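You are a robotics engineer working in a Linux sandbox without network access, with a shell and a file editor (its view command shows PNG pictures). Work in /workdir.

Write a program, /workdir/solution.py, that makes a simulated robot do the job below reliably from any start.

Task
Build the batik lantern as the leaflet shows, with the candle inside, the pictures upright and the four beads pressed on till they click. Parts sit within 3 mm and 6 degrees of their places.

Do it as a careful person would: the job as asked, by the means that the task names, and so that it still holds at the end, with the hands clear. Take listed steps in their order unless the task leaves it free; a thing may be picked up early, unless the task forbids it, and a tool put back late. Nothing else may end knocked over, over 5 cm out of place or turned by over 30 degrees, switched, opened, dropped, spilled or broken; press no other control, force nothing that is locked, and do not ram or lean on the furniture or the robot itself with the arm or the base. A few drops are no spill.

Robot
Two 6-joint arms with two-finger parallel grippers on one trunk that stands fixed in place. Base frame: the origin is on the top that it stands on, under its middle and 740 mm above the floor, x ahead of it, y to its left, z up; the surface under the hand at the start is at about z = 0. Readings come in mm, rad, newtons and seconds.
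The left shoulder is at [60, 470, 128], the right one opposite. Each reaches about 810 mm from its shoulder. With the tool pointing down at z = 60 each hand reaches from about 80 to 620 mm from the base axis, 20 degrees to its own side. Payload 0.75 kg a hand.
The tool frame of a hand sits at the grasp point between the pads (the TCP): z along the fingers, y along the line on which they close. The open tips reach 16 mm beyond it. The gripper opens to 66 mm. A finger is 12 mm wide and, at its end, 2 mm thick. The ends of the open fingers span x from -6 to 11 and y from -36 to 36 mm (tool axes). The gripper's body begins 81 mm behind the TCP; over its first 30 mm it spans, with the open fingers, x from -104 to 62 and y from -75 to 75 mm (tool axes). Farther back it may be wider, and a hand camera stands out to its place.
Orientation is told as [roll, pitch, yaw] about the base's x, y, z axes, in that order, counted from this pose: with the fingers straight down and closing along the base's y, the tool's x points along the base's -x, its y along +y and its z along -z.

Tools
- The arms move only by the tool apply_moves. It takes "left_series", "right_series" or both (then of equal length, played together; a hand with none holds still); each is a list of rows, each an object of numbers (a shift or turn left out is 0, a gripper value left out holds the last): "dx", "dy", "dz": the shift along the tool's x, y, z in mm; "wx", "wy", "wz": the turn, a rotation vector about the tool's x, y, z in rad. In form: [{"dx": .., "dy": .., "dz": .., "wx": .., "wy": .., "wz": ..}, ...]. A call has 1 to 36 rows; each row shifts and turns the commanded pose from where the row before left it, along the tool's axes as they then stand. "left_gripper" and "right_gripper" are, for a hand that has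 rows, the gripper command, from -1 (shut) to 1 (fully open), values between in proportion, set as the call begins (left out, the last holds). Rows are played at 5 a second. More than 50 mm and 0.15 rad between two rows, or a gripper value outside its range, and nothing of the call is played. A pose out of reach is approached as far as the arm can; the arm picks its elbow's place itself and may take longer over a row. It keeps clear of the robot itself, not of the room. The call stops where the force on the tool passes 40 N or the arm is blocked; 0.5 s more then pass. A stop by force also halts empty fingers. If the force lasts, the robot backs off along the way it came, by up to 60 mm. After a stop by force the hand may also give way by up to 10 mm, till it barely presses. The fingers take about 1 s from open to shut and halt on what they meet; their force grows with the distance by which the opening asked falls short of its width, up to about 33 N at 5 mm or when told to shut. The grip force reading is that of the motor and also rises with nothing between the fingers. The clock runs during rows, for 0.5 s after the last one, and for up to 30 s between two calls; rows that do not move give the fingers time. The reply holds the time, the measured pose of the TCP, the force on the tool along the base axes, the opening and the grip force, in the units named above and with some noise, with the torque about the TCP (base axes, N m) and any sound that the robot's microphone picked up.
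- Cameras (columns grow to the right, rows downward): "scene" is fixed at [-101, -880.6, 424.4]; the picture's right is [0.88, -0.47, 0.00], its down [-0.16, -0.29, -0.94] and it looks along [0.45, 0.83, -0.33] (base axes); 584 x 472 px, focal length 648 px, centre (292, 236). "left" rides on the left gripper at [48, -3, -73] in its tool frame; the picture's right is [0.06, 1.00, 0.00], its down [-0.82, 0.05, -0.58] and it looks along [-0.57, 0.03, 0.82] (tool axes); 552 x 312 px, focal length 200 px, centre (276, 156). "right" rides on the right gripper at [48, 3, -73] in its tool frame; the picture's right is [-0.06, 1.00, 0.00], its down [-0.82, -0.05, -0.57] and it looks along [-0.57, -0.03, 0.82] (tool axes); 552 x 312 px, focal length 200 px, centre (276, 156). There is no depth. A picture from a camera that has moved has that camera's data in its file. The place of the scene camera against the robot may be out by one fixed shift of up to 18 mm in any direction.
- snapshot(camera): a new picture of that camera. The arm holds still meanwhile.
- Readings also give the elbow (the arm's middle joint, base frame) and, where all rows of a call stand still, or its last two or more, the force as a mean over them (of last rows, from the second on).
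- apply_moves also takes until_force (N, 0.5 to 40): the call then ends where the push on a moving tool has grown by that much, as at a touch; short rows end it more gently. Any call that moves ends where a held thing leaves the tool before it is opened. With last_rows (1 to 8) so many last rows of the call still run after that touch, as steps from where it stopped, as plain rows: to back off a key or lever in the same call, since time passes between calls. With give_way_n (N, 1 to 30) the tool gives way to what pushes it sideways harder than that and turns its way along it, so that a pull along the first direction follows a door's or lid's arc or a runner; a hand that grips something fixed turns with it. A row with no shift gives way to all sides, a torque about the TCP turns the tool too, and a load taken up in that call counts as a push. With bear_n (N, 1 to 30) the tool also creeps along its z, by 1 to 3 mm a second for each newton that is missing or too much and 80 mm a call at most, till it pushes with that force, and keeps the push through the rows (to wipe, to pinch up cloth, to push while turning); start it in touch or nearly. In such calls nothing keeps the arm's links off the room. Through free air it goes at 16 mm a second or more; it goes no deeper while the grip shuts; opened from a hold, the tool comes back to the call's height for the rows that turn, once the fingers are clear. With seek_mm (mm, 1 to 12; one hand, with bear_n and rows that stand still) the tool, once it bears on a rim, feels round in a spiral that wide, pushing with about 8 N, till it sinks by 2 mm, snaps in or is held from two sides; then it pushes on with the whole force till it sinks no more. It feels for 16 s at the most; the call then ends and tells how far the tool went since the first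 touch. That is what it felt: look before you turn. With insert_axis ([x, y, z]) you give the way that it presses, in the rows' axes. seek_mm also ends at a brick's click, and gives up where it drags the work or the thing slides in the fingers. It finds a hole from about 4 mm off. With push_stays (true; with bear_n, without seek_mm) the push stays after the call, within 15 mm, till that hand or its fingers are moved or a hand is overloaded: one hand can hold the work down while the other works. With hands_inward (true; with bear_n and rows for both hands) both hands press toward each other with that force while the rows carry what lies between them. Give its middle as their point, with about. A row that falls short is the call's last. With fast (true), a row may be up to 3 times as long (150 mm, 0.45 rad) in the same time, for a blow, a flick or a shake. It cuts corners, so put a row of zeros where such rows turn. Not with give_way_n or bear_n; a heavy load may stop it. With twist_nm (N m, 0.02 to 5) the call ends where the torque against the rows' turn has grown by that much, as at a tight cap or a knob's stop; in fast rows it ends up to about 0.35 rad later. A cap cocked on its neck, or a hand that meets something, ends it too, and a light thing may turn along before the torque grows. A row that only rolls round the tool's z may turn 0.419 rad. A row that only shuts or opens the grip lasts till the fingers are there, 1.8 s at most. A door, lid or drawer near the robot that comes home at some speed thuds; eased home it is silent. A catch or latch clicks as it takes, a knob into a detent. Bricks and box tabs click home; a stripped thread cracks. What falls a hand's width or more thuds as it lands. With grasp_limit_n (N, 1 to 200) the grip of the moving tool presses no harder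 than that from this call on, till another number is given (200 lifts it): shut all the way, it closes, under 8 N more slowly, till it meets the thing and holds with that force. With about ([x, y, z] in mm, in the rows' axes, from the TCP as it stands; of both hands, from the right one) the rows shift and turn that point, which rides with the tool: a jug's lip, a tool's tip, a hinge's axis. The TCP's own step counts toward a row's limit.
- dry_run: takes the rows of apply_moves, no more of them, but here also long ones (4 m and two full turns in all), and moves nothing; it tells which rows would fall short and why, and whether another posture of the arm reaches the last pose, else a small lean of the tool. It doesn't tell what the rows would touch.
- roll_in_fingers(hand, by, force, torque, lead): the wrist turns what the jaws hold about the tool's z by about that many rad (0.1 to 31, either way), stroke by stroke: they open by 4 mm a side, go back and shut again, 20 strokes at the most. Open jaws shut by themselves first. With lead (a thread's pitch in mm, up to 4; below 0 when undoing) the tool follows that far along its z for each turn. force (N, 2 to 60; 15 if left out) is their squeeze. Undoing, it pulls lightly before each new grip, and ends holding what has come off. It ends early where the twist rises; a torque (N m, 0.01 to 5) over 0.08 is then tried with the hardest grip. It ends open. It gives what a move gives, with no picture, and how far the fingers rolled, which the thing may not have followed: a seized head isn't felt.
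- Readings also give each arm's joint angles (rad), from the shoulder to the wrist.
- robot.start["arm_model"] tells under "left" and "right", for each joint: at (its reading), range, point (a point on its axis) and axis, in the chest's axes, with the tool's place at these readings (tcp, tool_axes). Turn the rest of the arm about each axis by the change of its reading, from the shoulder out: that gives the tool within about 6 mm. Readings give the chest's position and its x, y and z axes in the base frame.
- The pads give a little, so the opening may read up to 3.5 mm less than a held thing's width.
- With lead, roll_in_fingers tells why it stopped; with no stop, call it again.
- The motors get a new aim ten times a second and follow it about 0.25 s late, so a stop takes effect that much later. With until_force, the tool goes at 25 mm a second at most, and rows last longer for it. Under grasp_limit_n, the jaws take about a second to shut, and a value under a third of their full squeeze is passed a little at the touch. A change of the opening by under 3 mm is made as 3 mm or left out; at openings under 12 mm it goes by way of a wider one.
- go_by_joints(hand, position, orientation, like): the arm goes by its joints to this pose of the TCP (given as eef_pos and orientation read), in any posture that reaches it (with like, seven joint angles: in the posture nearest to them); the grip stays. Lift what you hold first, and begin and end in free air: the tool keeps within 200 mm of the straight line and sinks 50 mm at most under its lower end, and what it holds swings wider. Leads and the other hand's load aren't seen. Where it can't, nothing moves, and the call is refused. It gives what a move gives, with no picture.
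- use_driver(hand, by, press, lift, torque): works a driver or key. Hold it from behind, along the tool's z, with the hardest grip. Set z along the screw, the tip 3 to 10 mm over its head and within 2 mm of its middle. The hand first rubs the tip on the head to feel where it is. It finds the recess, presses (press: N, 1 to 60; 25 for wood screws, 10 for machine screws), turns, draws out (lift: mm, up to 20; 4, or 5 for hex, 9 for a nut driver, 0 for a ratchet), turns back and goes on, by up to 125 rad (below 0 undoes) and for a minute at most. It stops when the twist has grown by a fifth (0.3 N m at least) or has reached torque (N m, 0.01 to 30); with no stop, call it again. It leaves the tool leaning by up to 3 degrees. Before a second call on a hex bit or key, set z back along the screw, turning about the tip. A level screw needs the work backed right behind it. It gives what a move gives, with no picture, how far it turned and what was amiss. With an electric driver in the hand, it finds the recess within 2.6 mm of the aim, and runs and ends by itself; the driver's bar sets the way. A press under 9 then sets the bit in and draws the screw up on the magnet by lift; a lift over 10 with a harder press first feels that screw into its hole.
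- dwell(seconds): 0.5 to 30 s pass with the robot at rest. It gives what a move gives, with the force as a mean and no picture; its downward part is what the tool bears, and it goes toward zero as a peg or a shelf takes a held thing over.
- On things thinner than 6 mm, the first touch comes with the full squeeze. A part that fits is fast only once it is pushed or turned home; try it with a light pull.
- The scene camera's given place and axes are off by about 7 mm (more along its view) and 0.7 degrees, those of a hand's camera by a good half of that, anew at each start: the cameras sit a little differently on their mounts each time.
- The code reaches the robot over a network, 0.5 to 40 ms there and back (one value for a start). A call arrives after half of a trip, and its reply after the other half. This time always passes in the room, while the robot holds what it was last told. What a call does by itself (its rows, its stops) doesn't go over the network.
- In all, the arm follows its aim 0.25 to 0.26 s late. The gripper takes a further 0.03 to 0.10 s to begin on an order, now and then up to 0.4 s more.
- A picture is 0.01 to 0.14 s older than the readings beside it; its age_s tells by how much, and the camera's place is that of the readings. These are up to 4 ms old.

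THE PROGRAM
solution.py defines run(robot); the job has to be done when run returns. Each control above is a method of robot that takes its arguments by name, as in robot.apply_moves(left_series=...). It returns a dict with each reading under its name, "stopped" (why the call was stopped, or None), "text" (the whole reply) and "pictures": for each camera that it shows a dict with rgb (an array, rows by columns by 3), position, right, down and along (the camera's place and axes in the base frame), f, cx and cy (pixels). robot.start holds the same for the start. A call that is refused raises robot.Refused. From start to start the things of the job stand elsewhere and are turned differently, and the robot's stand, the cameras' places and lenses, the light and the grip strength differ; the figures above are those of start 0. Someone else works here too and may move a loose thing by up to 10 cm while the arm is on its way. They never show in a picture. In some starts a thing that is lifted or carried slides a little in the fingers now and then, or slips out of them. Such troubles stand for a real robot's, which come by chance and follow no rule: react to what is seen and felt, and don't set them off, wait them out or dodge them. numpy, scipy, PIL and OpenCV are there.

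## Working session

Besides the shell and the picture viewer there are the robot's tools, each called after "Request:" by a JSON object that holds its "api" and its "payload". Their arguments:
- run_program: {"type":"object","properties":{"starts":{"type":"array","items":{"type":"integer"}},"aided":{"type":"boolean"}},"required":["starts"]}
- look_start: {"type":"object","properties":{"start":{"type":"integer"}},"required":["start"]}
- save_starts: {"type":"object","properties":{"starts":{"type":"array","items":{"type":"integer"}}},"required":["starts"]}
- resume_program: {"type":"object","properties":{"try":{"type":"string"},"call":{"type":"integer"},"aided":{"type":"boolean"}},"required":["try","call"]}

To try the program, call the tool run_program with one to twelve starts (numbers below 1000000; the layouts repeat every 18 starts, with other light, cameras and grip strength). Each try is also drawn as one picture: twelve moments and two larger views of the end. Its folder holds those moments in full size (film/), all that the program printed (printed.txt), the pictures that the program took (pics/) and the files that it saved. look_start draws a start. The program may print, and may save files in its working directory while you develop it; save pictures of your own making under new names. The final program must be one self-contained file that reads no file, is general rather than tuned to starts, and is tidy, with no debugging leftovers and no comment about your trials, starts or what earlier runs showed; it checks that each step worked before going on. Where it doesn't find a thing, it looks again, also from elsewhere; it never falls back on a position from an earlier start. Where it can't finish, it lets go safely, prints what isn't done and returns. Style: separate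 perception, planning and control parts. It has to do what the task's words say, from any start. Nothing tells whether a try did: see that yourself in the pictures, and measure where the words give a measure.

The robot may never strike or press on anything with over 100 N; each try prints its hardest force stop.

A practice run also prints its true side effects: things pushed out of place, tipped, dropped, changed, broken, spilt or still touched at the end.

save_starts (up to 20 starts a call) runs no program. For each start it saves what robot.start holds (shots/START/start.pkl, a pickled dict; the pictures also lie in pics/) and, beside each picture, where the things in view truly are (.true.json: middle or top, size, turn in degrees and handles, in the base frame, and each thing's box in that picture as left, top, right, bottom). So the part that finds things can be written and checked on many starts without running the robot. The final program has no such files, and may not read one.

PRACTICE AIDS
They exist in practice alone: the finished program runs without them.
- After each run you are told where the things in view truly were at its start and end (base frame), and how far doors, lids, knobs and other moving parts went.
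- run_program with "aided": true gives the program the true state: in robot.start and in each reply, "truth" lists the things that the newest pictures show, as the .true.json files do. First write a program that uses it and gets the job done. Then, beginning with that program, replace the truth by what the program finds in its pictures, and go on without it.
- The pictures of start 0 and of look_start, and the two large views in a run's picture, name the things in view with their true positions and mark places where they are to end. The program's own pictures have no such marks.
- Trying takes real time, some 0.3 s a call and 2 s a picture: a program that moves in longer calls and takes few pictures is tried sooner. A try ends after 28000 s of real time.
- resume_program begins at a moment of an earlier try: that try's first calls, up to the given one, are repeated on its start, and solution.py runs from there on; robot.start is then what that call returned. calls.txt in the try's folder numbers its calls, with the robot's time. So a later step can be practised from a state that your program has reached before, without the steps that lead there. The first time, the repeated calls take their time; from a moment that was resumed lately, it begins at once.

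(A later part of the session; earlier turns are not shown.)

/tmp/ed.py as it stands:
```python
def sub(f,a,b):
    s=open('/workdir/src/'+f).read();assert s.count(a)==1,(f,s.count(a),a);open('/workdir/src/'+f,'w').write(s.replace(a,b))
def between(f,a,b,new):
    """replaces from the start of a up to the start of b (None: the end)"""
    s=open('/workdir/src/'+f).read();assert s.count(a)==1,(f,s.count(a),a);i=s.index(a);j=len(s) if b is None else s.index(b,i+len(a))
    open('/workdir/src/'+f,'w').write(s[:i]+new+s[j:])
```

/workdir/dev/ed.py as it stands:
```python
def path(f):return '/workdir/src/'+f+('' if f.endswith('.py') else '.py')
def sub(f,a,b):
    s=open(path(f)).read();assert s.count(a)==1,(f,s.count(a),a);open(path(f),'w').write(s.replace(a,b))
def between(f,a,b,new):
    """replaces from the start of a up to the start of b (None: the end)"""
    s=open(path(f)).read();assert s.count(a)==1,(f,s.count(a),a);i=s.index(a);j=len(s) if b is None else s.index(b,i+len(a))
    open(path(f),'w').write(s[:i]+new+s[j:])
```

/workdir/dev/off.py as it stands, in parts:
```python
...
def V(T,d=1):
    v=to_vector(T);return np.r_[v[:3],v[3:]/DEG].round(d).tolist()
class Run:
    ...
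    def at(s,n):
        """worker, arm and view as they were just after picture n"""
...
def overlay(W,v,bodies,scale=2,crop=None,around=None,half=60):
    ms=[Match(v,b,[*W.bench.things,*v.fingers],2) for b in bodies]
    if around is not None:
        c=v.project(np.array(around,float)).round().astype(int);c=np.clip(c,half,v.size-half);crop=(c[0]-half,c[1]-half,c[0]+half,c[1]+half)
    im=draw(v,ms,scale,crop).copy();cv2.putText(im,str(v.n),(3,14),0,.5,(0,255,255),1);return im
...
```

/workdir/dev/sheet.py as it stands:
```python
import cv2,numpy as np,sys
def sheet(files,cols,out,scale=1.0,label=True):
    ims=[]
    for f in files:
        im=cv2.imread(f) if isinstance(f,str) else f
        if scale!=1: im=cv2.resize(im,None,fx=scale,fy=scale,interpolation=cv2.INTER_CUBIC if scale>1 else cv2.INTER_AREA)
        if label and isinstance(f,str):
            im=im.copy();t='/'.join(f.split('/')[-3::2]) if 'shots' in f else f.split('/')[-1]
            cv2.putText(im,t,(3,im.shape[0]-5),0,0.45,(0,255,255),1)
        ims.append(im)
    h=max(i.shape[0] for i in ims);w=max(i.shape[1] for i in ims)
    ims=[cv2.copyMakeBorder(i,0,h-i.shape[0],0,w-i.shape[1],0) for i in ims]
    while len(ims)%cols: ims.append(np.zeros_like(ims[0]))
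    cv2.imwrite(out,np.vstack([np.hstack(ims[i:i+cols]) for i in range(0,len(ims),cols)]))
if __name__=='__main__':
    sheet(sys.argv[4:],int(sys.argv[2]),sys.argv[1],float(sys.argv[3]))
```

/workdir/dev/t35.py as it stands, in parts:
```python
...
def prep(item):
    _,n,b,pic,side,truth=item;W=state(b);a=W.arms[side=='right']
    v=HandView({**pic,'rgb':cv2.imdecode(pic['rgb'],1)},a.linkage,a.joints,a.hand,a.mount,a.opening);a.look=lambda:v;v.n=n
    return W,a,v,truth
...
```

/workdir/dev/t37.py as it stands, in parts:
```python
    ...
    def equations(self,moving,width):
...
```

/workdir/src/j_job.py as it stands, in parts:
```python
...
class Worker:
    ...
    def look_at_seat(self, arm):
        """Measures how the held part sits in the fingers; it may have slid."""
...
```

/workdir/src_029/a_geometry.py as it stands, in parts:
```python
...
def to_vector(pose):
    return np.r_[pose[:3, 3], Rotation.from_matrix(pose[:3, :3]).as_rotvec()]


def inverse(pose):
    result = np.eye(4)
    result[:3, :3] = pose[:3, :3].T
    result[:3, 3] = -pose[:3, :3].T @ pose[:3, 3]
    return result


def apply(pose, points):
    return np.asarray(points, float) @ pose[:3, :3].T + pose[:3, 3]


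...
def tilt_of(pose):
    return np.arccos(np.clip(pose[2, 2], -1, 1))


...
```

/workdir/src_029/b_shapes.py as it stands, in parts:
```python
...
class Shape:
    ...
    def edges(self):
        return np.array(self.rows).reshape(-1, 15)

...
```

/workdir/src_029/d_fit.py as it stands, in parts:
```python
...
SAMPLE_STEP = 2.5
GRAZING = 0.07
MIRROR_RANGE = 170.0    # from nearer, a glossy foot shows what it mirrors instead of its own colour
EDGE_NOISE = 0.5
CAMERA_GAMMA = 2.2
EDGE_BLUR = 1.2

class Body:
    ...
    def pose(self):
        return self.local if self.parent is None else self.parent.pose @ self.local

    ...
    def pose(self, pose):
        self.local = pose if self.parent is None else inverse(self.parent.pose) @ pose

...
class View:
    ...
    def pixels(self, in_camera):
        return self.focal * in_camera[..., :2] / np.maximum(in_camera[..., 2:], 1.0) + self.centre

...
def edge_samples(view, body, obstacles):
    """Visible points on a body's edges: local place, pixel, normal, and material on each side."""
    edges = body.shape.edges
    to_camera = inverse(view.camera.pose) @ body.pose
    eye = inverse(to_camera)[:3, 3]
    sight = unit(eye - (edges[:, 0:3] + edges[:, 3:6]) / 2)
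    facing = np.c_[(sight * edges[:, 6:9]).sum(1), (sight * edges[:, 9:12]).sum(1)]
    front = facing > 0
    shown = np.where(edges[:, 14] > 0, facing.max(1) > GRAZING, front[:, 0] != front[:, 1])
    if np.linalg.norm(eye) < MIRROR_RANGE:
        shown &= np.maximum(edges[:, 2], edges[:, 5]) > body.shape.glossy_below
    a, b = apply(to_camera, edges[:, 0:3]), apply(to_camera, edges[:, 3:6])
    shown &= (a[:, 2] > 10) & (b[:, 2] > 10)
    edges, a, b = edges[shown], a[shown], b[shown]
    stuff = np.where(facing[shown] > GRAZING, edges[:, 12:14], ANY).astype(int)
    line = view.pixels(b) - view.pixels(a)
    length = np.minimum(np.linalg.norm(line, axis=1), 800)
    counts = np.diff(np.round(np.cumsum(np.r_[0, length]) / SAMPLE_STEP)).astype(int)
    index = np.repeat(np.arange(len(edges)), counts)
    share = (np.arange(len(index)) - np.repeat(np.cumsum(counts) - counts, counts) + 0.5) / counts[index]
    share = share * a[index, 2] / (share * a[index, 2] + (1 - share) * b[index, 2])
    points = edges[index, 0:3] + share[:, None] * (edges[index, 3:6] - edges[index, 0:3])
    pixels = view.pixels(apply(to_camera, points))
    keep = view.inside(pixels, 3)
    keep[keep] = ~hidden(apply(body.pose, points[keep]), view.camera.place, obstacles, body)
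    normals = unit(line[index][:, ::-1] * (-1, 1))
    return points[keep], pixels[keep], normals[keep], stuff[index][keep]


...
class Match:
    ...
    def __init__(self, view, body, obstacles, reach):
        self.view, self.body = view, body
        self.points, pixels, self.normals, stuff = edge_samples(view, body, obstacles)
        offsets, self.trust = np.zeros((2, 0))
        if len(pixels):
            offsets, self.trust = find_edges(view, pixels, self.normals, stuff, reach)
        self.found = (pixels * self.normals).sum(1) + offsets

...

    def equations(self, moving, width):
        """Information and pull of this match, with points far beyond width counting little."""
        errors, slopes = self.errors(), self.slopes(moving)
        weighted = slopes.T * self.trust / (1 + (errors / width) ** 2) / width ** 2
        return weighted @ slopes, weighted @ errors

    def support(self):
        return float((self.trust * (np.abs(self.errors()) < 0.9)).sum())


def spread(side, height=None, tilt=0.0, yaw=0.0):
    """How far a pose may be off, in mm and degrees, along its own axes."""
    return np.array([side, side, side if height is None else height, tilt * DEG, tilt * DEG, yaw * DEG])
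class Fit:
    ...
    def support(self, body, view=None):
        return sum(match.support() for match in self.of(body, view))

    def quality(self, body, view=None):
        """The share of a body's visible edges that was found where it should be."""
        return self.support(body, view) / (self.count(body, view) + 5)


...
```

View /workdir/start0/pics/000_scene.png

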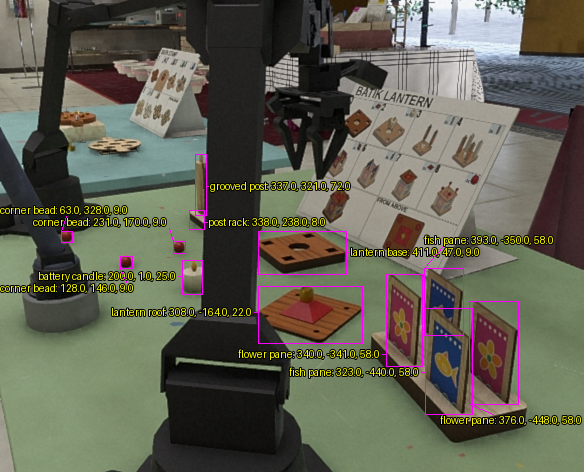

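```bash
cd /workdir && rm -rf src_034 && cp -r src src_034 && cat dev/t35.py dev/load.py && cd dev && python - <<'E'
from ed import *
sub('d_fit','''    """Visible points on a body's edges: local place, pixel, normal, and material on each side."""''','''    """Visible points on a body's edges: local place, pixel, normal, material on each side, and the way outward."""''')
sub('d_fit','''    stuff = np.where(facing[shown] > GRAZING, edges[:, 12:14], ANY).astype(int)
''','''    faces = facing[shown] > GRAZING
    stuff, outward = np.where(faces, edges[:, 12:14], ANY).astype(int), faces @ (1.0, -1.0)
''')
sub('d_fit','''    return points[keep], pixels[keep], normals[keep], stuff[index][keep]''','''    return points[keep], pixels[keep], normals[keep], stuff[index][keep], outward[index][keep]''')
sub('d_fit','''self.points, pixels, self.normals, stuff = edge_samples''','''self.points, pixels, self.normals, stuff, self.outward = edge_samples''')
between('d_fit','    def equations(self, moving, width):','    def support(self):','''    def equations(self, moving, width):
        """Information and pull of this match, with points far beyond width counting little.

        The whole outline may show a little swollen or shrunk, which tells nothing of the pose.
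        """
        errors, slopes = self.errors(), np.c_[self.slopes(moving), self.outward]
        weighted = slopes.T * self.trust / (1 + (errors / width) ** 2) / width ** 2
        information, pull = weighted @ slopes, weighted @ errors
        share = information[:-1, -1] / (information[-1, -1] + SWELLING ** -2)
        return information[:-1, :-1] - np.outer(share, information[-1, :-1]), pull[:-1] - share * pull[-1]

''')
sub('d_fit','EDGE_NOISE = 0.5\n','EDGE_NOISE = 0.5\nSWELLING = 0.4\n')
E
```

```text
from off import *
def state(b):
    class Un(pickle.Unpickler):
        def persistent_load(u,k):return SHAPES.get(k)
    arms,B,seats=Un(io.BytesIO(b)).load();B.calibration=Calibration([k.linkage for k in arms])
    W=Worker.__new__(Worker);W.arms,W.bench,W.seats=arms,B,seats;return W
def prep(item):
    _,n,b,pic,side,truth=item;W=state(b);a=W.arms[side=='right']
    v=HandView({**pic,'rgb':cv2.imdecode(pic['rgb'],1)},a.linkage,a.joints,a.hand,a.mount,a.opening);a.look=lambda:v;v.n=n
    return W,a,v,truth
if __name__=='__main__':
  out=[]
  for name,take in pickle.load(open('/tmp/panes.pkl','rb')):
    rows=[]
    for it in take:
        if it[0]=='low':rows.append(it);continue
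        W,a,v,truth=prep(it)
        if not a.held or name=='034_start17' and it[1]>470:break
        base=W.bench.one('base');s0=a.seat.local.copy()
        try:W.look_at(a,base,WIDE,W.look_at_seat(a))
        except Trouble:continue
        c=apply(a.held.pose,(0,0,52));T=[t for t in truth if 'pane' in t['name'] and 'rack' not in t['name']];tb=[t for t in truth if t['name']=='lantern base']
        if not tb:continue
        t=min(T,key=lambda t:np.linalg.norm(c-t['centre']))
        # truth of the pane's middle in my frame, via all standing things
        offs=[]
        for b in W.bench.family(base):
            cb=apply(b.pose,(0,0,b.shape.boxes[:,1,2].max()/2));tt=min(truth,key=lambda t:np.linalg.norm(cb-t['centre']))
            if b.name!='candle' and np.linalg.norm(cb-tt['centre'])<12:offs.append(cb-tt['centre'])
        true=apply(inverse(a.pose),np.array(t['centre'])+np.mean(offs,0))
        rows.append(('look',it,s0,a.seat.local.copy(),true,t['tilt'],a.pose.copy()))
    out.append((name,rows))
  pickle.dump(out,open('/tmp/panes2.pkl','wb'))
"""loads src/*.py into one namespace"""
import glob,sys,os,pickle
_g=globals()
for _f in sorted(glob.glob('/workdir/src/*.py')):
    exec(compile(open(_f).read(),_f,'exec'),_g)
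np.set_printoptions(precision=2,suppress=True,linewidth=200)
def cam_pose(p): return from_axes([p['right'],p['down'],p['along']],p['position'])
def read_pose(r,h):
    T=shift(*r[h+'_eef_pos']);T[:3,:3]=Rotation.from_euler('xyz',r[h+'_orientation']).as_matrix();return T@TOOL_DOWN
def draw(view,matches,scale=3,crop=None,rgb=None):
    im=(np.clip(view.image*np.array(TABLE_GREEN),0,255)).astype(np.uint8)[...,::-1]
    im=cv2.resize(im,None,fx=scale,fy=scale,interpolation=cv2.INTER_CUBIC)
    for m in matches:
        if m.view is not view or not len(m.points):continue
        px=view.project(apply(m.body.pose,m.points));e=m.errors()
        for p,ee,t in zip(px,e,m.trust):
            c=(0,255,0) if t>0.4 and abs(ee)<0.9 else (0,0,255) if t>0.4 else (255,0,255)
            cv2.circle(im,tuple(np.round(((p+0.5)*scale-0.5)*16).astype(int)),14,c,-1,cv2.LINE_AA,4)
    if crop: im=im[crop[1]*scale:crop[3]*scale,crop[0]*scale:crop[2]*scale]
    return im
```

```bash
cd /workdir/dev && export OMP_NUM_THREADS=1 OPENBLAS_NUM_THREADS=1 && python - <<'E'
from ed import *
sub('d_fit','''    faces = facing[shown] > GRAZING
    stuff, outward = np.where(faces, edges[:, 12:14], ANY).astype(int), faces @ (1.0, -1.0)
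''','''    facing = facing[shown]
    stuff = np.where(facing > GRAZING, edges[:, 12:14], ANY).astype(int)
    outward = np.sign(facing[:, 0] - facing[:, 1]) * (facing.min(1) <= GRAZING)
''')
E
cat > t38.py <<'E'
from t35 import *
import load
D=pickle.load(open('/tmp/panes2.pkl','rb'))
S=[]
for name,rows in D:
    pre=[]
    for r in rows:
        if r[0]=='low':break
        pre.append(r)
    if pre:S.append((name,[(prep(r[1]),r[2],r[4]) for r in pre[:1]+pre[1:][-2:]]))
def ev(tag,lee,fixed,sw,gr):
    load.SWELLING=sw;load.GRAZING=gr;R=[]
    for name,looks in S:
        s0=looks[0][1];seat=s0;E=[]
        for (W,a,v,_),_,true in looks:
            a.seat.local=seat
            f=Fit([v],[a.held],{a.seat:lee},W.bench.things,NEAR,{a.seat:s0} if fixed else None);seat=a.seat.local
            E.append(apply(seat@a.held.local,(0,0,52))-true)
        R.append((round(tilt_of(inverse(a.held.local)@TOOL_DOWN)/DEG),*np.mean(E,0)[[0,2]],to_vector(inverse(s0)@seat)[4]/DEG,f.quality(a.held)))
    R=np.array(R);print(tag,sw,gr,*['| t%d mean %s sd %s max %.1f'%(t,R[R[:,0]==t,1:].mean(0),R[R[:,0]==t,1:].std(0),np.abs(R[R[:,0]==t,1]).max()) for t in(6,12)],flush=True)
L2=np.array([1.5,0.5,3,1*DEG,1.5*DEG,1.5*DEG])
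ev('now',SEAT_LEEWAY,False,1e-3,.07)
ev('now',SEAT_LEEWAY,False,.4,.07)
ev('now',SEAT_LEEWAY,False,1,.07)
ev('now',SEAT_LEEWAY,False,.4,.03)
ev('L2',L2,False,.4,.03)
ev('L2',L2,False,.4,.07)
ev('L2',L2,False,1,.03)
E
time python t38.py
```

```text
now 0.001 0.07 | t6 mean [ 0.43 -0.25  0.11  0.87] sd [0.69 0.64 0.44 0.06] max 2.2 | t12 mean [ 0.46 -0.77  0.33  0.87] sd [0.88 0.87 0.64 0.05] max 1.9
now 0.4 0.07 | t6 mean [ 0.22 -0.01 -0.09  0.87] sd [0.59 0.78 0.29 0.06] max 1.6 | t12 mean [-0.21  0.05 -0.23  0.86] sd [0.87 0.94 0.4  0.06] max 2.2
now 1 0.07 | t6 mean [ 0.21 -0.   -0.09  0.87] sd [0.59 0.8  0.29 0.06] max 1.6 | t12 mean [-0.27  0.14 -0.32  0.86] sd [0.88 0.99 0.43 0.06] max 2.4
now 0.4 0.03 | t6 mean [ 0.25 -0.04 -0.05  0.8 ] sd [0.58 0.8  0.29 0.11] max 1.6 | t12 mean [-0.16  0.01 -0.2   0.84] sd [0.89 0.93 0.37 0.08] max 2.2
L2 0.4 0.03 | t6 mean [ 0.25 -0.01 -0.05  0.8 ] sd [0.58 0.76 0.28 0.11] max 1.6 | t12 mean [-0.14 -0.01 -0.19  0.84] sd [0.86 0.9  0.36 0.08] max 2.1
L2 0.4 0.07 | t6 mean [ 0.22  0.01 -0.07  0.87] sd [0.59 0.75 0.25 0.06] max 1.6 | t12 mean [-0.18  0.03 -0.22  0.86] sd [0.84 0.91 0.38 0.06] max 2.1
L2 1 0.03 | t6 mean [ 0.23 -0.02 -0.06  0.81] sd [0.58 0.8  0.28 0.11] max 1.6 | t12 mean [-0.17  0.02 -0.23  0.84] sd [0.88 0.94 0.36 0.08] max 2.2
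real	1m17.040s
user	0m56.127s
sys	0m1.986s
```

```bash
cd /workdir && grep -n "TAKE" runs/034_start17/trace.txt | cut -c1-150 | tail -4; awk '$1>=440 && $1<=545' runs/034_start17/trace.txt | cut -c1-420
```

```text
87:267 TAKE flower pane right cost 0.5 tilt 6 [405.0, -216.0] -> [182.0, -77.0]
100:306 TAKE flower pane right cost 0.5 tilt 12 [346.0, -120.0] -> [160.0, 5.0]
111:338 TAKE fish pane right cost 0.4 tilt 6 [399.0, -116.0] -> [211.0, -24.0]
130:382 TAKE fish pane right cost 0.4 tilt 6 [352.0, -219.0] -> [131.0, -47.0]
444     seat [5.5, 0.3, 8.3, -0.4, -5.8, 0.1] q 0.76 n 146 err[-2, -4, 2] tilt2
444     look base q 0.74 0.74 n 549 moved [-0.2, -0.1, 0.4, -0.1, -0.1, -0.1] err[-3, 0, 0] tilt0
447     seat [5.5, 0.3, 7.5, -0.3, -4.0, 0.1] q 0.73 n 145 err[-2, -6, 3] tilt2
447     look base q 0.72 0.72 n 529 moved [-0.3, -0.0, -0.0, -0.1, -0.1, 0.1] err[-3, 0, 0] tilt0
447    aligned False 6 [-2.3, -0.5, -0.1, -0.0, 1.7, -0.0]
449     seat [4.9, 0.2, 8.9, -0.3, -5.9, 0.1] q 0.75 n 144 err[-2, -4, 2] tilt1
449     look base q 0.77 0.77 n 509 moved [0.3, -0.2, 0.5, -0.0, -0.0, -0.1] err[-3, 0, 0] tilt0
456     seat [5.2, 0.2, 8.4, -0.2, -5.5, 0.1] q 0.75 n 145 err[-2, -3, 2] tilt2
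456     look base q 0.75 0.75 n 545 moved [-0.0, 0.4, -0.1, 0.1, -0.0, 0.0] err[-3, 0, 0] tilt0
458     seat [5.6, 0.2, 8.2, -0.1, -5.8, 0.1] q 0.76 n 146 err[-2, -4, 2] tilt2
458     look base q 0.75 0.75 n 550 moved [-0.5, -0.1, -0.3, -0.0, 0.1, 0.1] err[-3, 0, 0] tilt0
460     seat [5.8, 0.2, 8.1, -0.1, -5.9, 0.1] q 0.73 n 147 err[-2, -4, 3] tilt2
460     look base q 0.75 0.75 n 544 moved [0.3, -0.1, 0.1, -0.0, -0.1, 0.0] err[-3, 0, 0] tilt0
460    aligned True 6 [0.0, 0.2, -0.9, -0.1, -0.2, 0.3]
462    LOWER fish pane h 104.2 free 2.5 [(-0.1, -0.3, 106.4, 6.3), (-0.4, -1.8, 104.2, 7.1)]
464     seat [4.4, 0.2, 8.8, 0.1, -8.5, 0.2] q 0.77 n 146 err[-2, -4, 2] tilt6
464     look base q 0.75 0.75 n 513 moved [0.2, -0.2, -0.6, 0.1, 0.3, -0.1] err[-2, 0, 0] tilt0
468     seat [4.4, 0.2, 8.6, 0.2, -8.4, 0.2] q 0.75 n 146 err[-1, -3, 2] tilt3
468     look base q 0.75 0.75 n 553 moved [-0.1, 0.8, 0.3, -0.0, -0.0, 0.1] err[-2, 1, 0] tilt0
468    aligned True 2 [-0.2, 0.1, 0.2, -0.1, -0.1, -0.0]
476    LOWER fish pane h 19.1 free 3.2 [(-1.0, 0.2, 102.5, 2.3), (-0.2, 0.1, 97.6, 3.0), (-0.7, 0.2, 82.3, 2.6), (0.9, -0.6, 68.9, 2.7), (-0.3, -0.5, 52.9, 2.9), (-0.5, -0.6, 40.1, 3.2), (-0.7, -0.6, 25.0, 3.6), (1.7, -1.3, 19.1, 16.2)]
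478     seat [4.4, -0.1, 8.9, 0.0, -7.4, 0.2] q 0.66 n 145 err[0, -2, 2] tilt1
478 TROUBLE load.Lost: the base is not where it was
479 HEARD thud, thud
520 SURVEY missing [] ['leaflet'] [('base', [171.0, -34.0], 'err[-25, 19, 0] tilt0'), ('roof', [227.0, -202.0], 'err[3, -1, 0] tilt0'), ('post rack', [356.0, 396.0], 'err[-6, 2, 0] tilt0'), ('pane rack', [377.0, -169.0], ''), ('bead', [302.0, 5.0], 'err[-1, 1, 0] tilt0'), ('bead', [352.0, 42.0], 'err[-1, 1, 0] tilt0'), ('bead', [191.0, 307.0], 'err[-5, 0, 0] tilt0'), ('bead', [302.0, 159.0], 'err[-2, 1, 0] tilt0')] [
522     seat [4.4, 0.1, 9.0, 0.3, -7.4, 0.1] q 0.81 n 145 err[3, 0, 0] tilt1
522     look pane rack q 0.95 0.95 n 101 moved [-0.7, 0.1, -0.8, -0.1, 0.1, 0.2] err[2, 2, 0] tilt0
526     seat [4.4, 0.1, 8.9, 0.4, -7.3, 0.1] q 0.85 n 145 err[3, 0, 1] tilt2
526     look pane rack q 0.96 0.96 n 136 moved [-0.1, -0.5, 0.1, 0.0, 0.1, 0.0] err[2, 1, 0] tilt0
528     seat [4.4, 0.0, 9.0, 0.5, -7.4, 0.1] q 0.86 n 145 err[3, 0, 1] tilt2
528     look pane rack q 0.96 0.96 n 137 moved [0.0, 0.1, -0.1, -0.0, -0.0, -0.1] err[2, 1, 0] tilt0
530     seat [4.4, 0.0, 8.9, 0.6, -7.2, 0.1] q 0.84 n 145 err[3, 0, 2] tilt2
530     look pane rack q 0.96 0.96 n 137 moved [0.0, 0.5, 0.3, 0.0, -0.0, -0.1] err[2, 2, 0] tilt0
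535     seat [4.4, -0.0, 9.0, 0.6, -7.4, 0.2] q 0.83 n 145 err[3, 0, 1] tilt2
535     look pane rack q 0.96 0.96 n 133 moved [-0.1, -0.1, -0.3, -0.0, -0.0, 0.0] err[2, 2, 0] tilt0
535    aligned True 11 [0.6, 0.4, -0.6, 0.1, -0.2, 0.2]
536    LOWER fish pane h 17.8 free 2.6 [(0.9, -0.1, 17.8, 7.8)]
538     seat [4.4, -0.0, 9.1, 0.7, -7.9, 0.1] q 0.86 n 145 err[3, 0, 1] tilt3
538     look pane rack q 0.96 0.96 n 134 moved [0.1, -0.2, -0.1, 0.1, 0.0, -0.1] err[2, 2, 0] tilt0
542     seat [4.4, -0.0, 9.0, 0.8, -7.8, 0.1] q 0.86 n 145 err[3, 0, 2] tilt2
542     look pane rack q 0.97 0.97 n 141 moved [0.1, 0.3, 0.2, -0.1, -0.0, -0.1] err[2, 2, 0] tilt0
```

```bash
cd /workdir/dev && export OMP_NUM_THREADS=1 OPENBLAS_NUM_THREADS=1 && awk '$1>=382 && $1<=443' ../runs/034_start17/trace.txt | cut -c1-300 | grep -v "look base" && cat > t39.py <<'E'
from off import *
import load
r=Run('034_start17');ims=[]
for n in (400,444,460,464,468,522,530,542):
    out=[]
    for sw,gr in((1e-3,.07),(.4,.07),(.4,.045),(.4,.02)):
        load.SWELLING=sw;load.GRAZING=gr
        W,a,v=r.at(n);W.look_at_seat(a);W.look_at_seat(a);out.append((V(a.seat.local)[::2],round(tilt_of(a.held.pose)/DEG,1)))
    c=apply(a.held.pose,(0,0,52));t=min([t for t in v.truth if 'pane' in t['name'] and 'rack' not in t['name']],key=lambda t:np.linalg.norm(c-t['centre']))
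    print(v.n,t['tilt'],out)
    ims.append(overlay(W,v,[a.held],4,(245,170,295,312)))
sheet(ims,8,'/workdir/v/a.png',1)
E
python t39.py
```

```text
382     look fish pane q 0.81 0.82 n 645 moved [0.2, 0.5, 0.9, -0.4, -0.0, -0.1] err[-2, 1, 0] tilt0
382 TAKE fish pane right cost 0.4 tilt 6 [352.0, -219.0] -> [131.0, -47.0]
385     look fish pane q 0.87 0.94 n 247 moved [-0.3, -1.2, -0.5, -0.3, -0.1, -0.3] err[3, 1, 0] tilt0
387     look fish pane q 0.81 0.89 n 264 moved [-0.1, -0.1, 0.0, 0.0, 0.1, -0.0] err[3, 1, 0] tilt0
391   taken [3.8, 0.0, 12.5, 0.0, -0.2, 0.0] 2.8
393     seat [3.9, 0.1, 10.8, -0.2, 0.4, 0.1] q 0.77 n 163 err[-1, -2, 1] tilt1
397     seat [4.1, 0.2, 10.5, -0.3, 0.7, 0.1] q 0.79 n 161 err[-3, -2, 1] tilt0
399     seat [4.1, 0.2, 10.4, -0.4, 0.8, 0.1] q 0.79 n 162 err[-2, -2, 1] tilt1
399    aligned True 4 [-0.5, 0.2, 1.2, 0.1, 0.1, -0.1]
402    LOWER fish pane h 103.1 free 2.8 [(-0.7, -0.8, 105.7, 3.3), (0.0, -1.1, 105.5, 5.3), (-0.0, -1.9, 103.1, 9.9)]
404     seat [4.3, 0.2, 9.7, -0.2, -2.4, 0.1] q 0.73 n 158 err[-2, -3, 2] tilt5
410     seat [4.3, 0.3, 9.5, -0.7, -2.1, 0.2] q 0.73 n 159 err[-3, -3, 2] tilt2
413     seat [4.1, 0.2, 10.2, -0.7, -3.1, 0.2] q 0.73 n 137 err[-2, -2, 1] tilt2
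415     seat [4.1, 0.2, 10.1, -0.7, -2.9, 0.2] q 0.78 n 157 err[-2, -2, 1] tilt1
415    aligned True 8 [-0.3, -0.1, 0.6, 0.3, 0.3, -0.2]
417    LOWER fish pane h 104.5 free 3.0 [(0.0, -0.3, 105.3, 4.5), (0.7, -1.0, 104.5, 10.1)]
419     seat [4.4, 0.3, 9.4, -0.6, -2.9, 0.2] q 0.73 n 139 err[-2, -3, 2] tilt2
427     seat [4.7, 0.3, 8.6, -0.5, -2.1, 0.2] q 0.72 n 158 err[-2, -4, 2] tilt2
429     seat [4.4, 0.3, 9.1, -1.0, -2.3, 0.2] q 0.75 n 160 err[-2, -3, 2] tilt2
431     seat [4.2, 0.3, 9.5, -0.9, -2.7, 0.3] q 0.75 n 159 err[-3, -3, 1] tilt2
433     seat [4.4, 0.3, 9.5, -0.8, -3.2, 0.2] q 0.78 n 139 err[-3, -3, 2] tilt2
435     seat [5.2, 0.3, 8.9, -0.6, -3.5, 0.1] q 0.78 n 142 err[-3, -3, 2] tilt1
435    aligned True 13 [0.3, -0.0, 1.2, -0.0, -0.1, -0.6]
437    LOWER fish pane h 104.5 free 2.7 [(0.6, -0.5, 106.6, 4.2), (2.3, -0.6, 104.5, 10.2)]
439     seat [5.0, 0.3, 8.8, -0.5, -5.9, 0.2] q 0.73 n 144 err[-2, -4, 2] tilt4
399 1 [([4.2, 10.4, 0.8], np.float64(0.1)), ([3.8, 11.5, -0.0], np.float64(0.8)), ([3.8, 11.5, -0.0], np.float64(0.8)), ([-0.2, 12.2, 5.5], np.float64(6.1))]
444 2 [([5.5, 8.3, -5.8], np.float64(0.6)), ([4.8, 10.6, -8.8], np.float64(3.2)), ([3.5, 10.3, -5.6], np.float64(2.2)), ([-0.4, 9.6, 2.3], np.float64(8.3))]
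460 2 [([5.8, 8.1, -5.9], np.float64(0.3)), ([5.2, 10.0, -8.5], np.float64(2.7)), ([12.5, 4.2, -11.0], np.float64(5.2)), ([5.5, 6.8, -2.5], np.float64(4.1))]
464 6 [([4.3, 8.9, -8.8], np.float64(3.4)), ([3.4, 11.8, -13.1], np.float64(7.7)), ([3.8, 10.5, -10.9], np.float64(5.5)), ([0.7, 11.4, -6.8], np.float64(3.4))]
468 3 [([4.5, 8.6, -8.4], np.float64(0.3)), ([3.4, 11.8, -13.5], np.float64(5.1)), ([3.4, 11.9, -13.6], np.float64(5.3)), ([-1.6, 6.6, -24.2], np.float64(15.9))]
522 1 [([4.4, 8.9, -7.3], np.float64(0.6)), ([3.7, 11.1, -10.3], np.float64(2.6)), ([3.7, 11.1, -10.3], np.float64(2.6)), ([-0.4, 8.9, -6.3], np.float64(3.2))]
530 2 [([4.4, 8.9, -7.2], np.float64(0.2)), ([3.9, 10.5, -9.4], np.float64(2.3)), ([3.9, 10.5, -9.4], np.float64(2.3)), ([0.2, 12.4, -6.1], np.float64(2.7))]
542 2 [([4.4, 9.0, -7.8], np.float64(0.1)), ([4.0, 10.3, -9.5], np.float64(1.9)), ([4.0, 10.3, -9.5], np.float64(1.9)), ([4.0, 10.3, -9.5], np.float64(1.9))]
```

View /workdir/v/a.png

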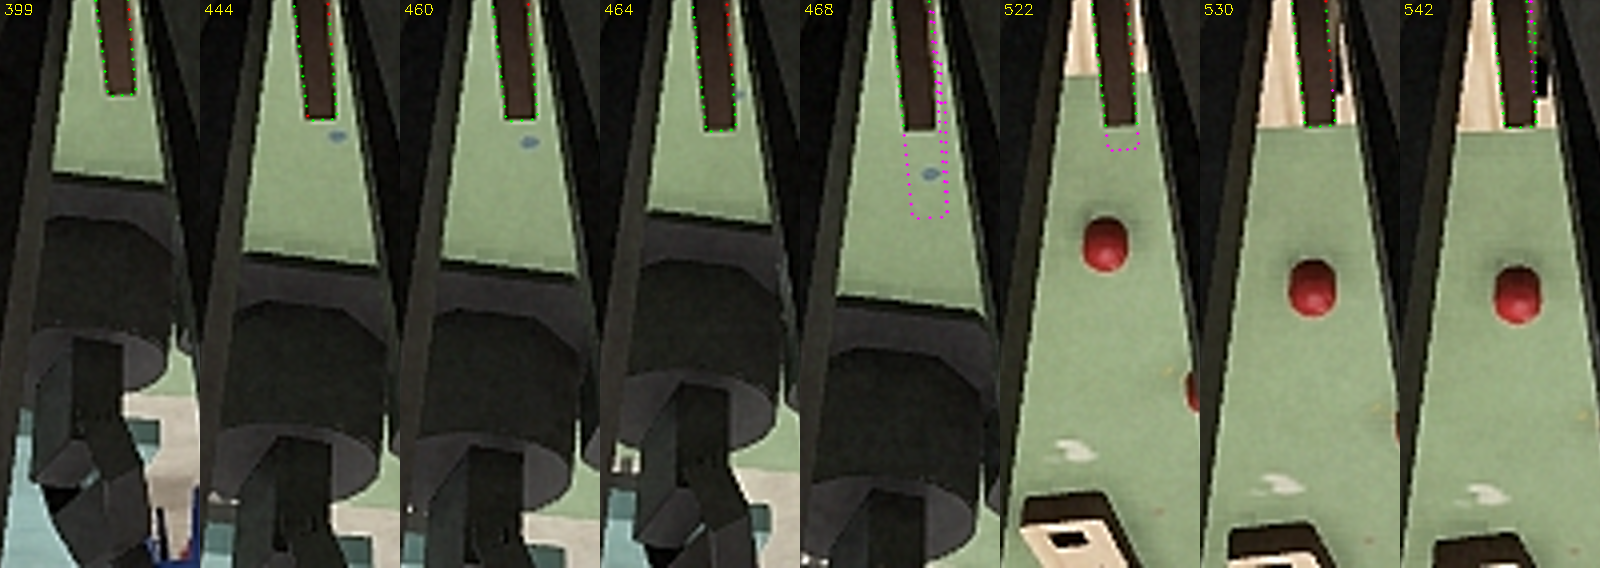

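```bash
cd /workdir/dev && export OMP_NUM_THREADS=1 OPENBLAS_NUM_THREADS=1 && python - <<'E'
from ed import *
sub('d_fit','''    front = facing > 0
    shown = np.where(edges[:, 14] > 0, facing.max(1) > GRAZING, front[:, 0] != front[:, 1])
''','''    outline = (facing.min(1) <= 0) & (facing.max(1) > 0)
    shown = np.where(edges[:, 14] > 0, facing.max(1) > np.where(facing.min(1) < -0.5, SIL, GRAZING), outline)
''')
sub('d_fit','GRAZING = 0.07\n','GRAZING = 0.07\nSIL = 0.07\n')
E
sed -i 's/load.SWELLING=sw;load.GRAZING=gr/load.SWELLING=sw;load.SIL=gr/; s/((1e-3,.07),(.4,.07),(.4,.045),(.4,.02))/((.4,.07),(.4,.04),(.4,.025),(.4,.01))/; s/(245,170,295,312)/(245,0,295,210)/; s/overlay(W,v,\[a.held\],4/overlay(W,v,[a.held],3/' t39.py; python t39.py | sed 's/np.float64//g'
```

```text
399 1 [([3.8, 11.5, -0.0], (0.8)), ([3.8, 11.5, -0.0], (0.8)), ([3.8, 11.5, 0.0], (0.8)), ([3.3, 12.8, -1.4], (2.4))]
444 2 [([4.8, 10.6, -8.8], (3.2)), ([4.8, 10.6, -8.8], (3.2)), ([4.7, 10.7, -9.1], (3.5)), ([5.0, 9.8, -7.6], (2.4))]
460 2 [([5.2, 10.0, -8.5], (2.7)), ([5.2, 10.0, -8.5], (2.7)), ([5.2, 10.0, -8.5], (2.7)), ([5.6, 8.9, -6.9], (1.3))]
464 6 [([3.4, 11.8, -13.1], (7.7)), ([3.4, 11.8, -13.1], (7.7)), ([3.4, 11.8, -13.1], (7.7)), ([4.7, 7.8, -7.0], (1.8))]
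468 3 [([3.4, 11.8, -13.5], (5.1)), ([3.4, 11.8, -13.5], (5.1)), ([3.4, 11.8, -13.5], (5.1)), ([3.5, 11.7, -13.2], (4.9))]
522 1 [([3.7, 11.1, -10.3], (2.6)), ([3.7, 11.1, -10.3], (2.6)), ([3.7, 11.1, -10.3], (2.6)), ([4.3, 9.1, -7.4], (0.4))]
530 2 [([3.9, 10.5, -9.4], (2.3)), ([3.9, 10.5, -9.4], (2.3)), ([3.9, 10.5, -9.4], (2.3)), ([4.6, 8.5, -6.5], (0.7))]
542 2 [([4.0, 10.3, -9.5], (1.9)), ([4.0, 10.3, -9.5], (1.9)), ([4.0, 10.3, -9.5], (1.9)), ([4.1, 10.0, -9.1], (1.6))]
```

View /workdir/v/a.png

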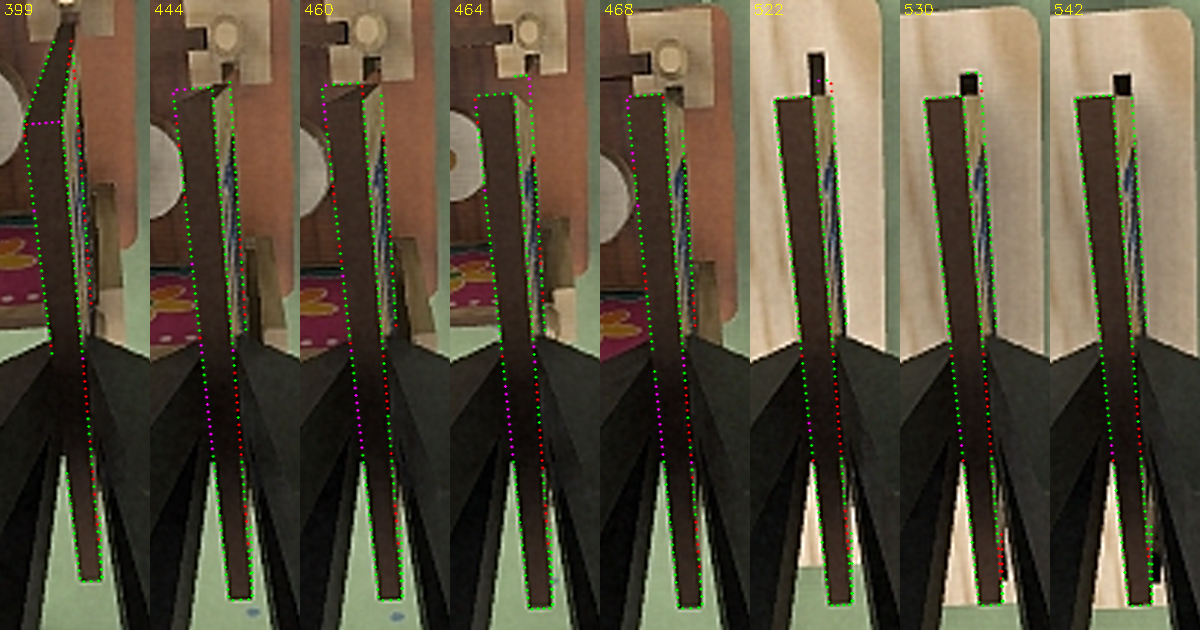

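```bash
cd /workdir/dev && python - <<'E'
from ed import *
sub('d_fit','''    outline = (facing.min(1) <= 0) & (facing.max(1) > 0)
    shown = np.where(edges[:, 14] > 0, facing.max(1) > np.where(facing.min(1) < -0.5, SIL, GRAZING), outline)
''','''    front = facing > 0
    shown = np.where(edges[:, 14] > 0, facing.max(1) > GRAZING, front[:, 0] != front[:, 1])
''')
sub('d_fit','SIL = 0.07\n','')
import glob,re,numpy as np
rows=[]
for f in sorted(glob.glob('/workdir/runs/0[23][0-9]_start*/trace.txt')):
    if int(f.split('/')[-2][:3])<26:continue
    for l in open(f):
        if 'LOWER' in l and 'pane' in l:
            h=float(re.search(r' h (\S+)',l)[1]);fr=float(re.search(r'free (\S+)',l)[1]);T=np.array(eval(l[l.index('['):]))
            if T[0,2]<60:continue
            top=T[T[:,2]>95]
            rows.append((f.split('/')[-2],l.split()[0],h,fr,top.tolist()))
ok=[r for r in rows if r[2]<4];print(len(rows),len(ok))
print('first-step heights',np.percentile([r[4][0][2] for r in ok],[0,10,50,90,100]))
print('first-step y',np.percentile([abs(r[4][0][1]) for r in ok],[50,75,90,100]),'x',np.percentile([abs(r[4][0][0]) for r in ok],[50,75,90,100]))
for r in ok:
    if len(r[4])>2 or max(t[3] for t in r[4])>r[3]+1.5:print(r)
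print()
for r in rows:
    if r[2]>=4:print(r)
E
```

```text
115 106
first-step heights [ 98.6 100.2 102.2 104.  105.7]
first-step y [0.4 0.7 1.1 1.9] x [0.5  0.8  1.35 2.5 ]
('027_start0', '327', 0.4, 2.8, [[-1.1, 0.5, 104.3, 2.8], [-1.3, 0.6, 103.1, 2.8], [-1.5, 0.1, 99.2, 2.9]])
('027_start2', '339', -0.2, 4.5, [[0.1, -0.7, 104.1, 4.1], [-0.0, -0.6, 99.4, 4.1], [-0.1, -1.0, 95.8, 4.0]])
('027_start2', '393', 0.9, 2.7, [[1.0, 0.1, 105.7, 3.3], [0.0, 0.3, 102.8, 3.6], [-0.0, 0.4, 96.2, 3.2]])
('027_start4', '339', 0.8, 2.8, [[-0.1, 0.0, 104.5, 1.6], [-1.2, 0.0, 103.5, 2.4], [-0.3, 0.1, 101.9, 2.9], [-1.0, 0.3, 98.4, 2.6]])
('028_start10', '360', 1.3, 3.7, [[1.1, 1.1, 103.6, 3.0], [-0.5, 1.0, 102.5, 2.8], [-0.4, 1.5, 100.8, 3.3], [-0.1, 0.7, 99.7, 2.5], [-0.0, 0.5, 96.9, 3.2]])
('028_start11', '372', 0.9, 2.8, [[1.7, 0.9, 102.7, 2.8], [2.6, 0.9, 101.2, 2.4], [2.7, 0.7, 99.9, 2.8], [2.5, 0.1, 97.3, 2.5]])
('028_start12', '325', -0.3, 3.3, [[-0.3, 0.0, 102.0, 3.3], [-1.2, 0.4, 98.4, 3.0], [-0.8, 0.1, 95.9, 3.0]])
('028_start14', '243', 0.7, 3.1, [[0.6, -0.2, 103.2, 3.6], [0.9, -0.2, 102.2, 3.0], [-0.0, 0.6, 98.9, 3.4]])
('028_start7', '423', 0.7, 3.3, [[-0.4, 0.6, 104.0, 2.9], [-0.4, 0.7, 102.7, 3.3], [-0.1, 0.9, 100.7, 3.1], [-0.3, 0.9, 98.7, 3.0], [-0.8, 0.8, 96.1, 2.8]])
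('028_start8', '331', -0.3, 4.1, [[0.5, 0.7, 104.8, 4.5], [0.1, 0.3, 101.4, 4.4], [0.4, -0.2, 97.3, 4.2]])
('028_start8', '366', 0.2, 3.4, [[0.1, 0.4, 104.5, 3.4], [0.5, 0.0, 99.2, 3.0], [0.7, 0.2, 97.1, 3.0]])
('034_start0', '404', 1.1, 4.0, [[-0.4, 0.2, 103.2, 3.5], [-0.1, -0.4, 99.1, 3.0], [0.2, 0.2, 95.6, 3.2]])
('034_start10', '339', 0.6, 2.6, [[0.3, 0.3, 104.0, 2.6], [-0.6, 0.2, 100.0, 2.6], [-0.4, -0.1, 96.6, 3.1], [0.1, 0.2, 95.6, 2.6], [0.5, 0.5, 95.2, 2.2]])
('034_start11', '391', 0.4, 3.7, [[0.6, 0.4, 104.5, 3.2], [0.6, 0.2, 102.1, 3.1], [0.4, 0.8, 96.4, 3.0]])
('034_start17', '334', 0.8, 3.8, [[0.5, 0.8, 105.1, 3.3], [0.4, 1.1, 102.4, 3.3], [-0.1, -0.0, 95.6, 3.3]])
('034_start32', '391', 1.7, 3.5, [[1.0, -0.8, 103.5, 3.3], [1.0, -0.7, 98.0, 3.4], [0.3, -1.3, 95.3, 3.2]])

('027_start2', '375', 105.2, 3.8, [[-0.2, -1.7, 105.8, 5.8], [2.7, -2.5, 105.2, 16.2]])
('027_start3', '408', 35.9, 7.2, [[0.7, 0.4, 104.4, 2.7], [0.5, -0.3, 102.2, 2.6], [1.0, 0.6, 99.5, 5.0], [2.1, 1.9, 98.0, 10.8], [2.0, 1.3, 95.5, 10.6], [2.3, 1.8, 95.2, 9.7]])
('028_start12', '302', 104.6, 3.4, [[-0.6, 1.3, 104.4, 4.3], [-0.2, 0.7, 104.6, 7.9]])
('028_start3', '372', 102.7, 3.2, [[0.7, -1.5, 105.4, 5.6], [2.7, 0.4, 104.6, 4.6], [1.7, -0.0, 102.7, 10.4]])
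('034_start17', '402', 103.1, 2.8, [[-0.7, -0.8, 105.7, 3.3], [0.0, -1.1, 105.5, 5.3], [-0.0, -1.9, 103.1, 9.9]])
('034_start17', '417', 104.5, 3.0, [[0.0, -0.3, 105.3, 4.5], [0.7, -1.0, 104.5, 10.1]])
('034_start17', '437', 104.5, 2.7, [[0.6, -0.5, 106.6, 4.2], [2.3, -0.6, 104.5, 10.2]])
('034_start17', '462', 104.2, 2.5, [[-0.1, -0.3, 106.4, 6.3], [-0.4, -1.8, 104.2, 7.1]])
('034_start17', '476', 19.1, 3.2, [[-1.0, 0.2, 102.5, 2.3], [-0.2, 0.1, 97.6, 3.0]])
```

```bash
cd /workdir/dev && export OMP_NUM_THREADS=1 OPENBLAS_NUM_THREADS=1 && grep -n -B6 -A3 "TROUBLE" ../runs/034_start14/trace.txt | cut -c1-220; cat > t40.py <<'E'
from off import *
r=Run(sys.argv[1]);a0,a1=map(int,sys.argv[2:4])
for n in range(a0,a1):
    name,k,q=r.L[n]
    if name!='apply_moves':print(n,name);continue
    s='left' if 'left_series' in k else 'right';rows=k[s+'_series']
    print(n,len(rows),k.get(s+'_gripper'),np.round(sum(np.array([x.get(c,0) for c in ROW_KEYS]) for x in rows)*(1,1,1,57,57,57),1),q[s+'_eef_pos'],q[s+'_joint angles'],q.get(s+'_mean force'),q[s+'_opening'])
E
```

```text
178-507     look bead q 0.80 0.78 n 461 moved [-0.5, -0.4, 2.4, -0.3, 0.5, -0.1] err[6, -1, -1] tilt0
179-514 HEARD snap
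180-516   PRESS True [(-2.99, 0.3), (3.17, 0.01), (2.37, 0.17), (3.05, 0.4), (12.6, 0.19), (7.15, 0.21), (4.64, 0.1), (6.47, 0.24), (15.93, 0.39), (4.1, 0.23), (-3.89, 0.17)]
181-516 TAKE bead right cost 1.1 tilt 0 [88.0, 104.0] -> [173.0, -76.0]
182-520     look bead q 0.85 0.85 n 30 moved [-0.9, 0.4, 1.4, 0.0, -0.0, 0.0] err[5, -2, 0] tilt0
183-523     look bead q 0.82 0.82 n 32 moved [-0.4, -0.0, 0.9, -0.0, 0.0, -0.0] err[6, -2, 0] tilt0
184:529 TROUBLE load.Lost: the fingers did not close on the bead
185-577 SURVEY missing [] ['leaflet'] [('base', [190.0, -15.0], 'err[7, 3, 0] tilt0'), ('post rack', [312.0, 156.0], 'err[6, 4, 0] tilt0'), ('pane rack', [429.0, -339.0], 'err[11, 1, 0] tilt0'), ('bead', [80.0, 116.0], '
186-577 TAKE bead left cost 0.4 tilt 14 [150.0, 353.0] -> [150.0, 350.0]
187-580     look bead q 0.81 0.81 n 34 moved [0.8, -0.9, 0.2, 0.0, -0.0, -0.0] err[4, 1, 0] tilt0
```

```bash
cd /workdir/dev && export OMP_NUM_THREADS=1 OPENBLAS_NUM_THREADS=1 && python t40.py 034_start14 520 531; grep "TAKE bead\|TAKE cand" ../runs/034_*/trace.txt | sed 's/.*runs.//; s/.trace.txt//' | awk '$6>0.55' | cut -c1-120
```

```text
520 snapshot
521 3 None [ -0.1  -1.2 -16.3   1.3  -3.7   0.6] [94.3, 90.6, 41.3] [1.511, 0.913, 0.0, 0.737, -0.005, 1.55, -0.738] [0.94, 15.02, -0.16] 37.4
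522 3 None [-2.3  3.4 -1.8  0.2 -0.3 -0.4] [93.5, 89.7, 42.5] [1.511, 0.904, 0.0, 0.75, 0.0, 1.541, -0.738] [1.16, 15.54, 0.14] 37.4
523 snapshot
524 3 None [ 0.1 -0.8  9.5  0.5  0.1 -0.1] [94.0, 89.7, 34.7] [1.511, 0.901, 0.0, 0.78, -0.003, 1.506, -0.737] [1.07, 12.99, -0.47] 37.4
525 3 None [ 2.   2.6 29.5 -1.6  1.8 -0.3] [93.4, 89.0, 28.7] [1.513, 0.901, 0.0, 0.801, -0.007, 1.487, -0.737] [0.37, 4.88, 1.77] 37.4
526 3 None [-2.5 -1.1 -3.7  0.1 -0.5 -0.1] [93.1, 90.6, 30.4] [1.513, 0.908, 0.0, 0.782, -0.007, 1.499, -0.74] [-0.58, -11.1, -0.33] 37.4
527 3 None [ 1.7  1.8  6.3 -0.4  0.4  0. ] [92.9, 90.2, 24.0] [1.513, 0.909, 0.0, 0.803, -0.007, 1.477, -0.74] [0.5, 4.7, 1.68] 37.4
528 3 None [ 0.4 -2.9 -6.9  0.1 -0.3  0.6] [92.9, 89.9, 28.4] [1.513, 0.909, 0.0, 0.787, -0.005, 1.496, -0.738] [-0.7, -12.07, -0.91] 37.4
529 7 -1.0 [0 0 0 0 0 0] [93.3, 90.8, 30.8] [1.513, 0.911, 0.0, 0.775, -0.005, 1.504, -0.738] [-1.09, -12.74, -0.91] 0.0
530 3 None [ -1.5  -0.3 -12.5   0.8  -0.6  -0.3] [93.1, 91.2, 31.8] [1.513, 0.911, 0.0, 0.77, -0.003, 1.508, -0.738] [0.01, 0.47, -0.36] 0.0
034_start0:113 TAKE candle left cost 1.3 tilt 0 [176.0, 200.0] -> [184.0, -21.0]
034_start0:439 TAKE bead left cost 0.9 tilt 0 [404.0, 208.0] -> [127.0, -7.0]
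034_start0:492 TAKE bead left cost 1.1 tilt 12 [228.0, 169.0] -> [171.0, -78.0]
034_start0:541 TAKE bead left cost 1.5 tilt 24 [150.0, 324.0] -> [243.0, -35.0]
034_start0:566 TAKE bead left cost 0.9 tilt 0 [125.0, 145.0] -> [200.0, 37.0]
034_start0:617 TAKE bead left cost 0.9 tilt 40 [198.0, 91.0] -> [150.0, 150.0]
034_start0:642 TAKE bead left cost 1.0 tilt 0 [151.0, 149.0] -> [199.0, 37.0]
034_start10:71 TAKE candle left cost 1.3 tilt 0 [25.0, 253.0] -> [186.0, -26.0]
034_start10:407 TAKE bead left cost 0.9 tilt 0 [94.0, 158.0] -> [128.0, -9.0]
034_start10:459 TAKE bead right cost 1.1 tilt 0 [219.0, -173.0] -> [171.0, -82.0]
034_start10:499 TAKE bead left cost 1.1 tilt 12 [364.0, 285.0] -> [244.0, -40.0]
034_start10:535 TAKE bead left cost 0.9 tilt 0 [197.0, 302.0] -> [201.0, 33.0]
034_start11:71 TAKE bead left cost 0.6 tilt 26 [67.0, 326.0] -> [200.0, 350.0]
034_start11:73 TAKE bead left cost 0.9 tilt 36 [67.0, 326.0] -> [200.0, 350.0]
034_start11:74 TAKE bead left cost 1.0 tilt 14 [67.0, 326.0] -> [200.0, 350.0]
034_start11:94 TAKE bead left cost 0.8 tilt 26 [209.0, 57.0] -> [300.0, 100.0]
034_start11:139 TAKE candle left cost 2.9 tilt 34 [32.0, 94.0] -> [176.0, -35.0]
034_start11:530 TAKE bead left cost 1.3 tilt 12 [312.0, 404.0] -> [164.0, -92.0]
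034_start11:577 TAKE bead left cost 1.2 tilt 12 [299.0, 147.0] -> [237.0, -51.0]
034_start11:618 TAKE bead left cost 0.9 tilt 0 [301.0, 98.0] -> [195.0, 23.0]
034_start11:663 TAKE bead left cost 0.9 tilt 0 [200.0, 349.0] -> [122.0, -20.0]
034_start14:56 TAKE bead left cost 4.1 tilt 36 [85.0, 350.0] -> [150.0, 350.0]
034_start14:100 TAKE candle left cost 1.9 tilt 12 [495.0, 54.0] -> [187.0, -23.0]
034_start14:478 TAKE bead left cost 0.9 tilt 0 [399.0, 235.0] -> [131.0, -4.0]
034_start14:516 TAKE bead right cost 1.1 tilt 0 [88.0, 104.0] -> [173.0, -76.0]
034_start14:595 TAKE bead right cost 1.3 tilt 12 [80.0, 116.0] -> [175.0, -73.0]
034_start14:641 TAKE bead left cost 1.1 tilt 12 [382.0, 105.0] -> [250.0, -28.0]
034_start14:687 TAKE bead left cost 2.5 tilt 0 [150.0, 350.0] -> [202.0, 43.0]
034_start17:95 TAKE candle left cost 4.0 tilt 34 [212.0, 426.0] -> [174.0, -35.0]
034_start3:116 TAKE candle left cost 1.3 tilt 0 [138.0, 278.0] -> [174.0, -50.0]
034_start3:504 TAKE bead left cost 1.1 tilt 0 [254.0, 72.0] -> [117.0, -49.0]
034_start3:559 TAKE bead left cost 2.4 tilt 34 [200.0, 401.0] -> [178.0, -108.0]
034_start3:599 TAKE bead left cost 1.1 tilt 12 [282.0, 155.0] -> [236.0, -47.0]
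034_start3:672 TAKE bead left cost 0.9 tilt 0 [383.0, 387.0] -> [175.0, 10.0]
034_start32:48 TAKE bead left cost 3.9 tilt 26 [85.0, 350.0] -> [150.0, 350.0]
034_start32:164 TAKE candle left cost 1.9 tilt 12 [495.0, 55.0] -> [186.0, -22.0]
034_start32:215 TAKE candle left cost 1.3 tilt 0 [479.0, 126.0] -> [187.0, -22.0]
034_start32:558 TAKE bead left cost 1.1 tilt 0 [89.0, 104.0] -> [132.0, -3.0]
034_start32:615 TAKE bead left cost 3.7 tilt 24 [149.0, 351.0] -> [175.0, -75.0]
034_start32:653 TAKE bead left cost 1.1 tilt 12 [382.0, 103.0] -> [247.0, -32.0]
034_start32:694 TAKE bead left cost 0.9 tilt 0 [399.0, 236.0] -> [203.0, 40.0]
034_start35:87 TAKE candle left cost 4.0 tilt 34 [212.0, 426.0] -> [175.0, -34.0]
034_start35:463 TAKE bead right cost 1.2 tilt 0 [303.0, 5.0] -> [148.0, -86.0]
034_start35:500 TAKE bead left cost 1.1 tilt 12 [352.0, 42.0] -> [229.0, -63.0]
034_start35:545 TAKE bead left cost 0.9 tilt 0 [302.0, 159.0] -> [207.0, 17.0]
034_start35:582 TAKE bead left cost 0.9 tilt 0 [191.0, 306.0] -> [126.0, -5.0]
```

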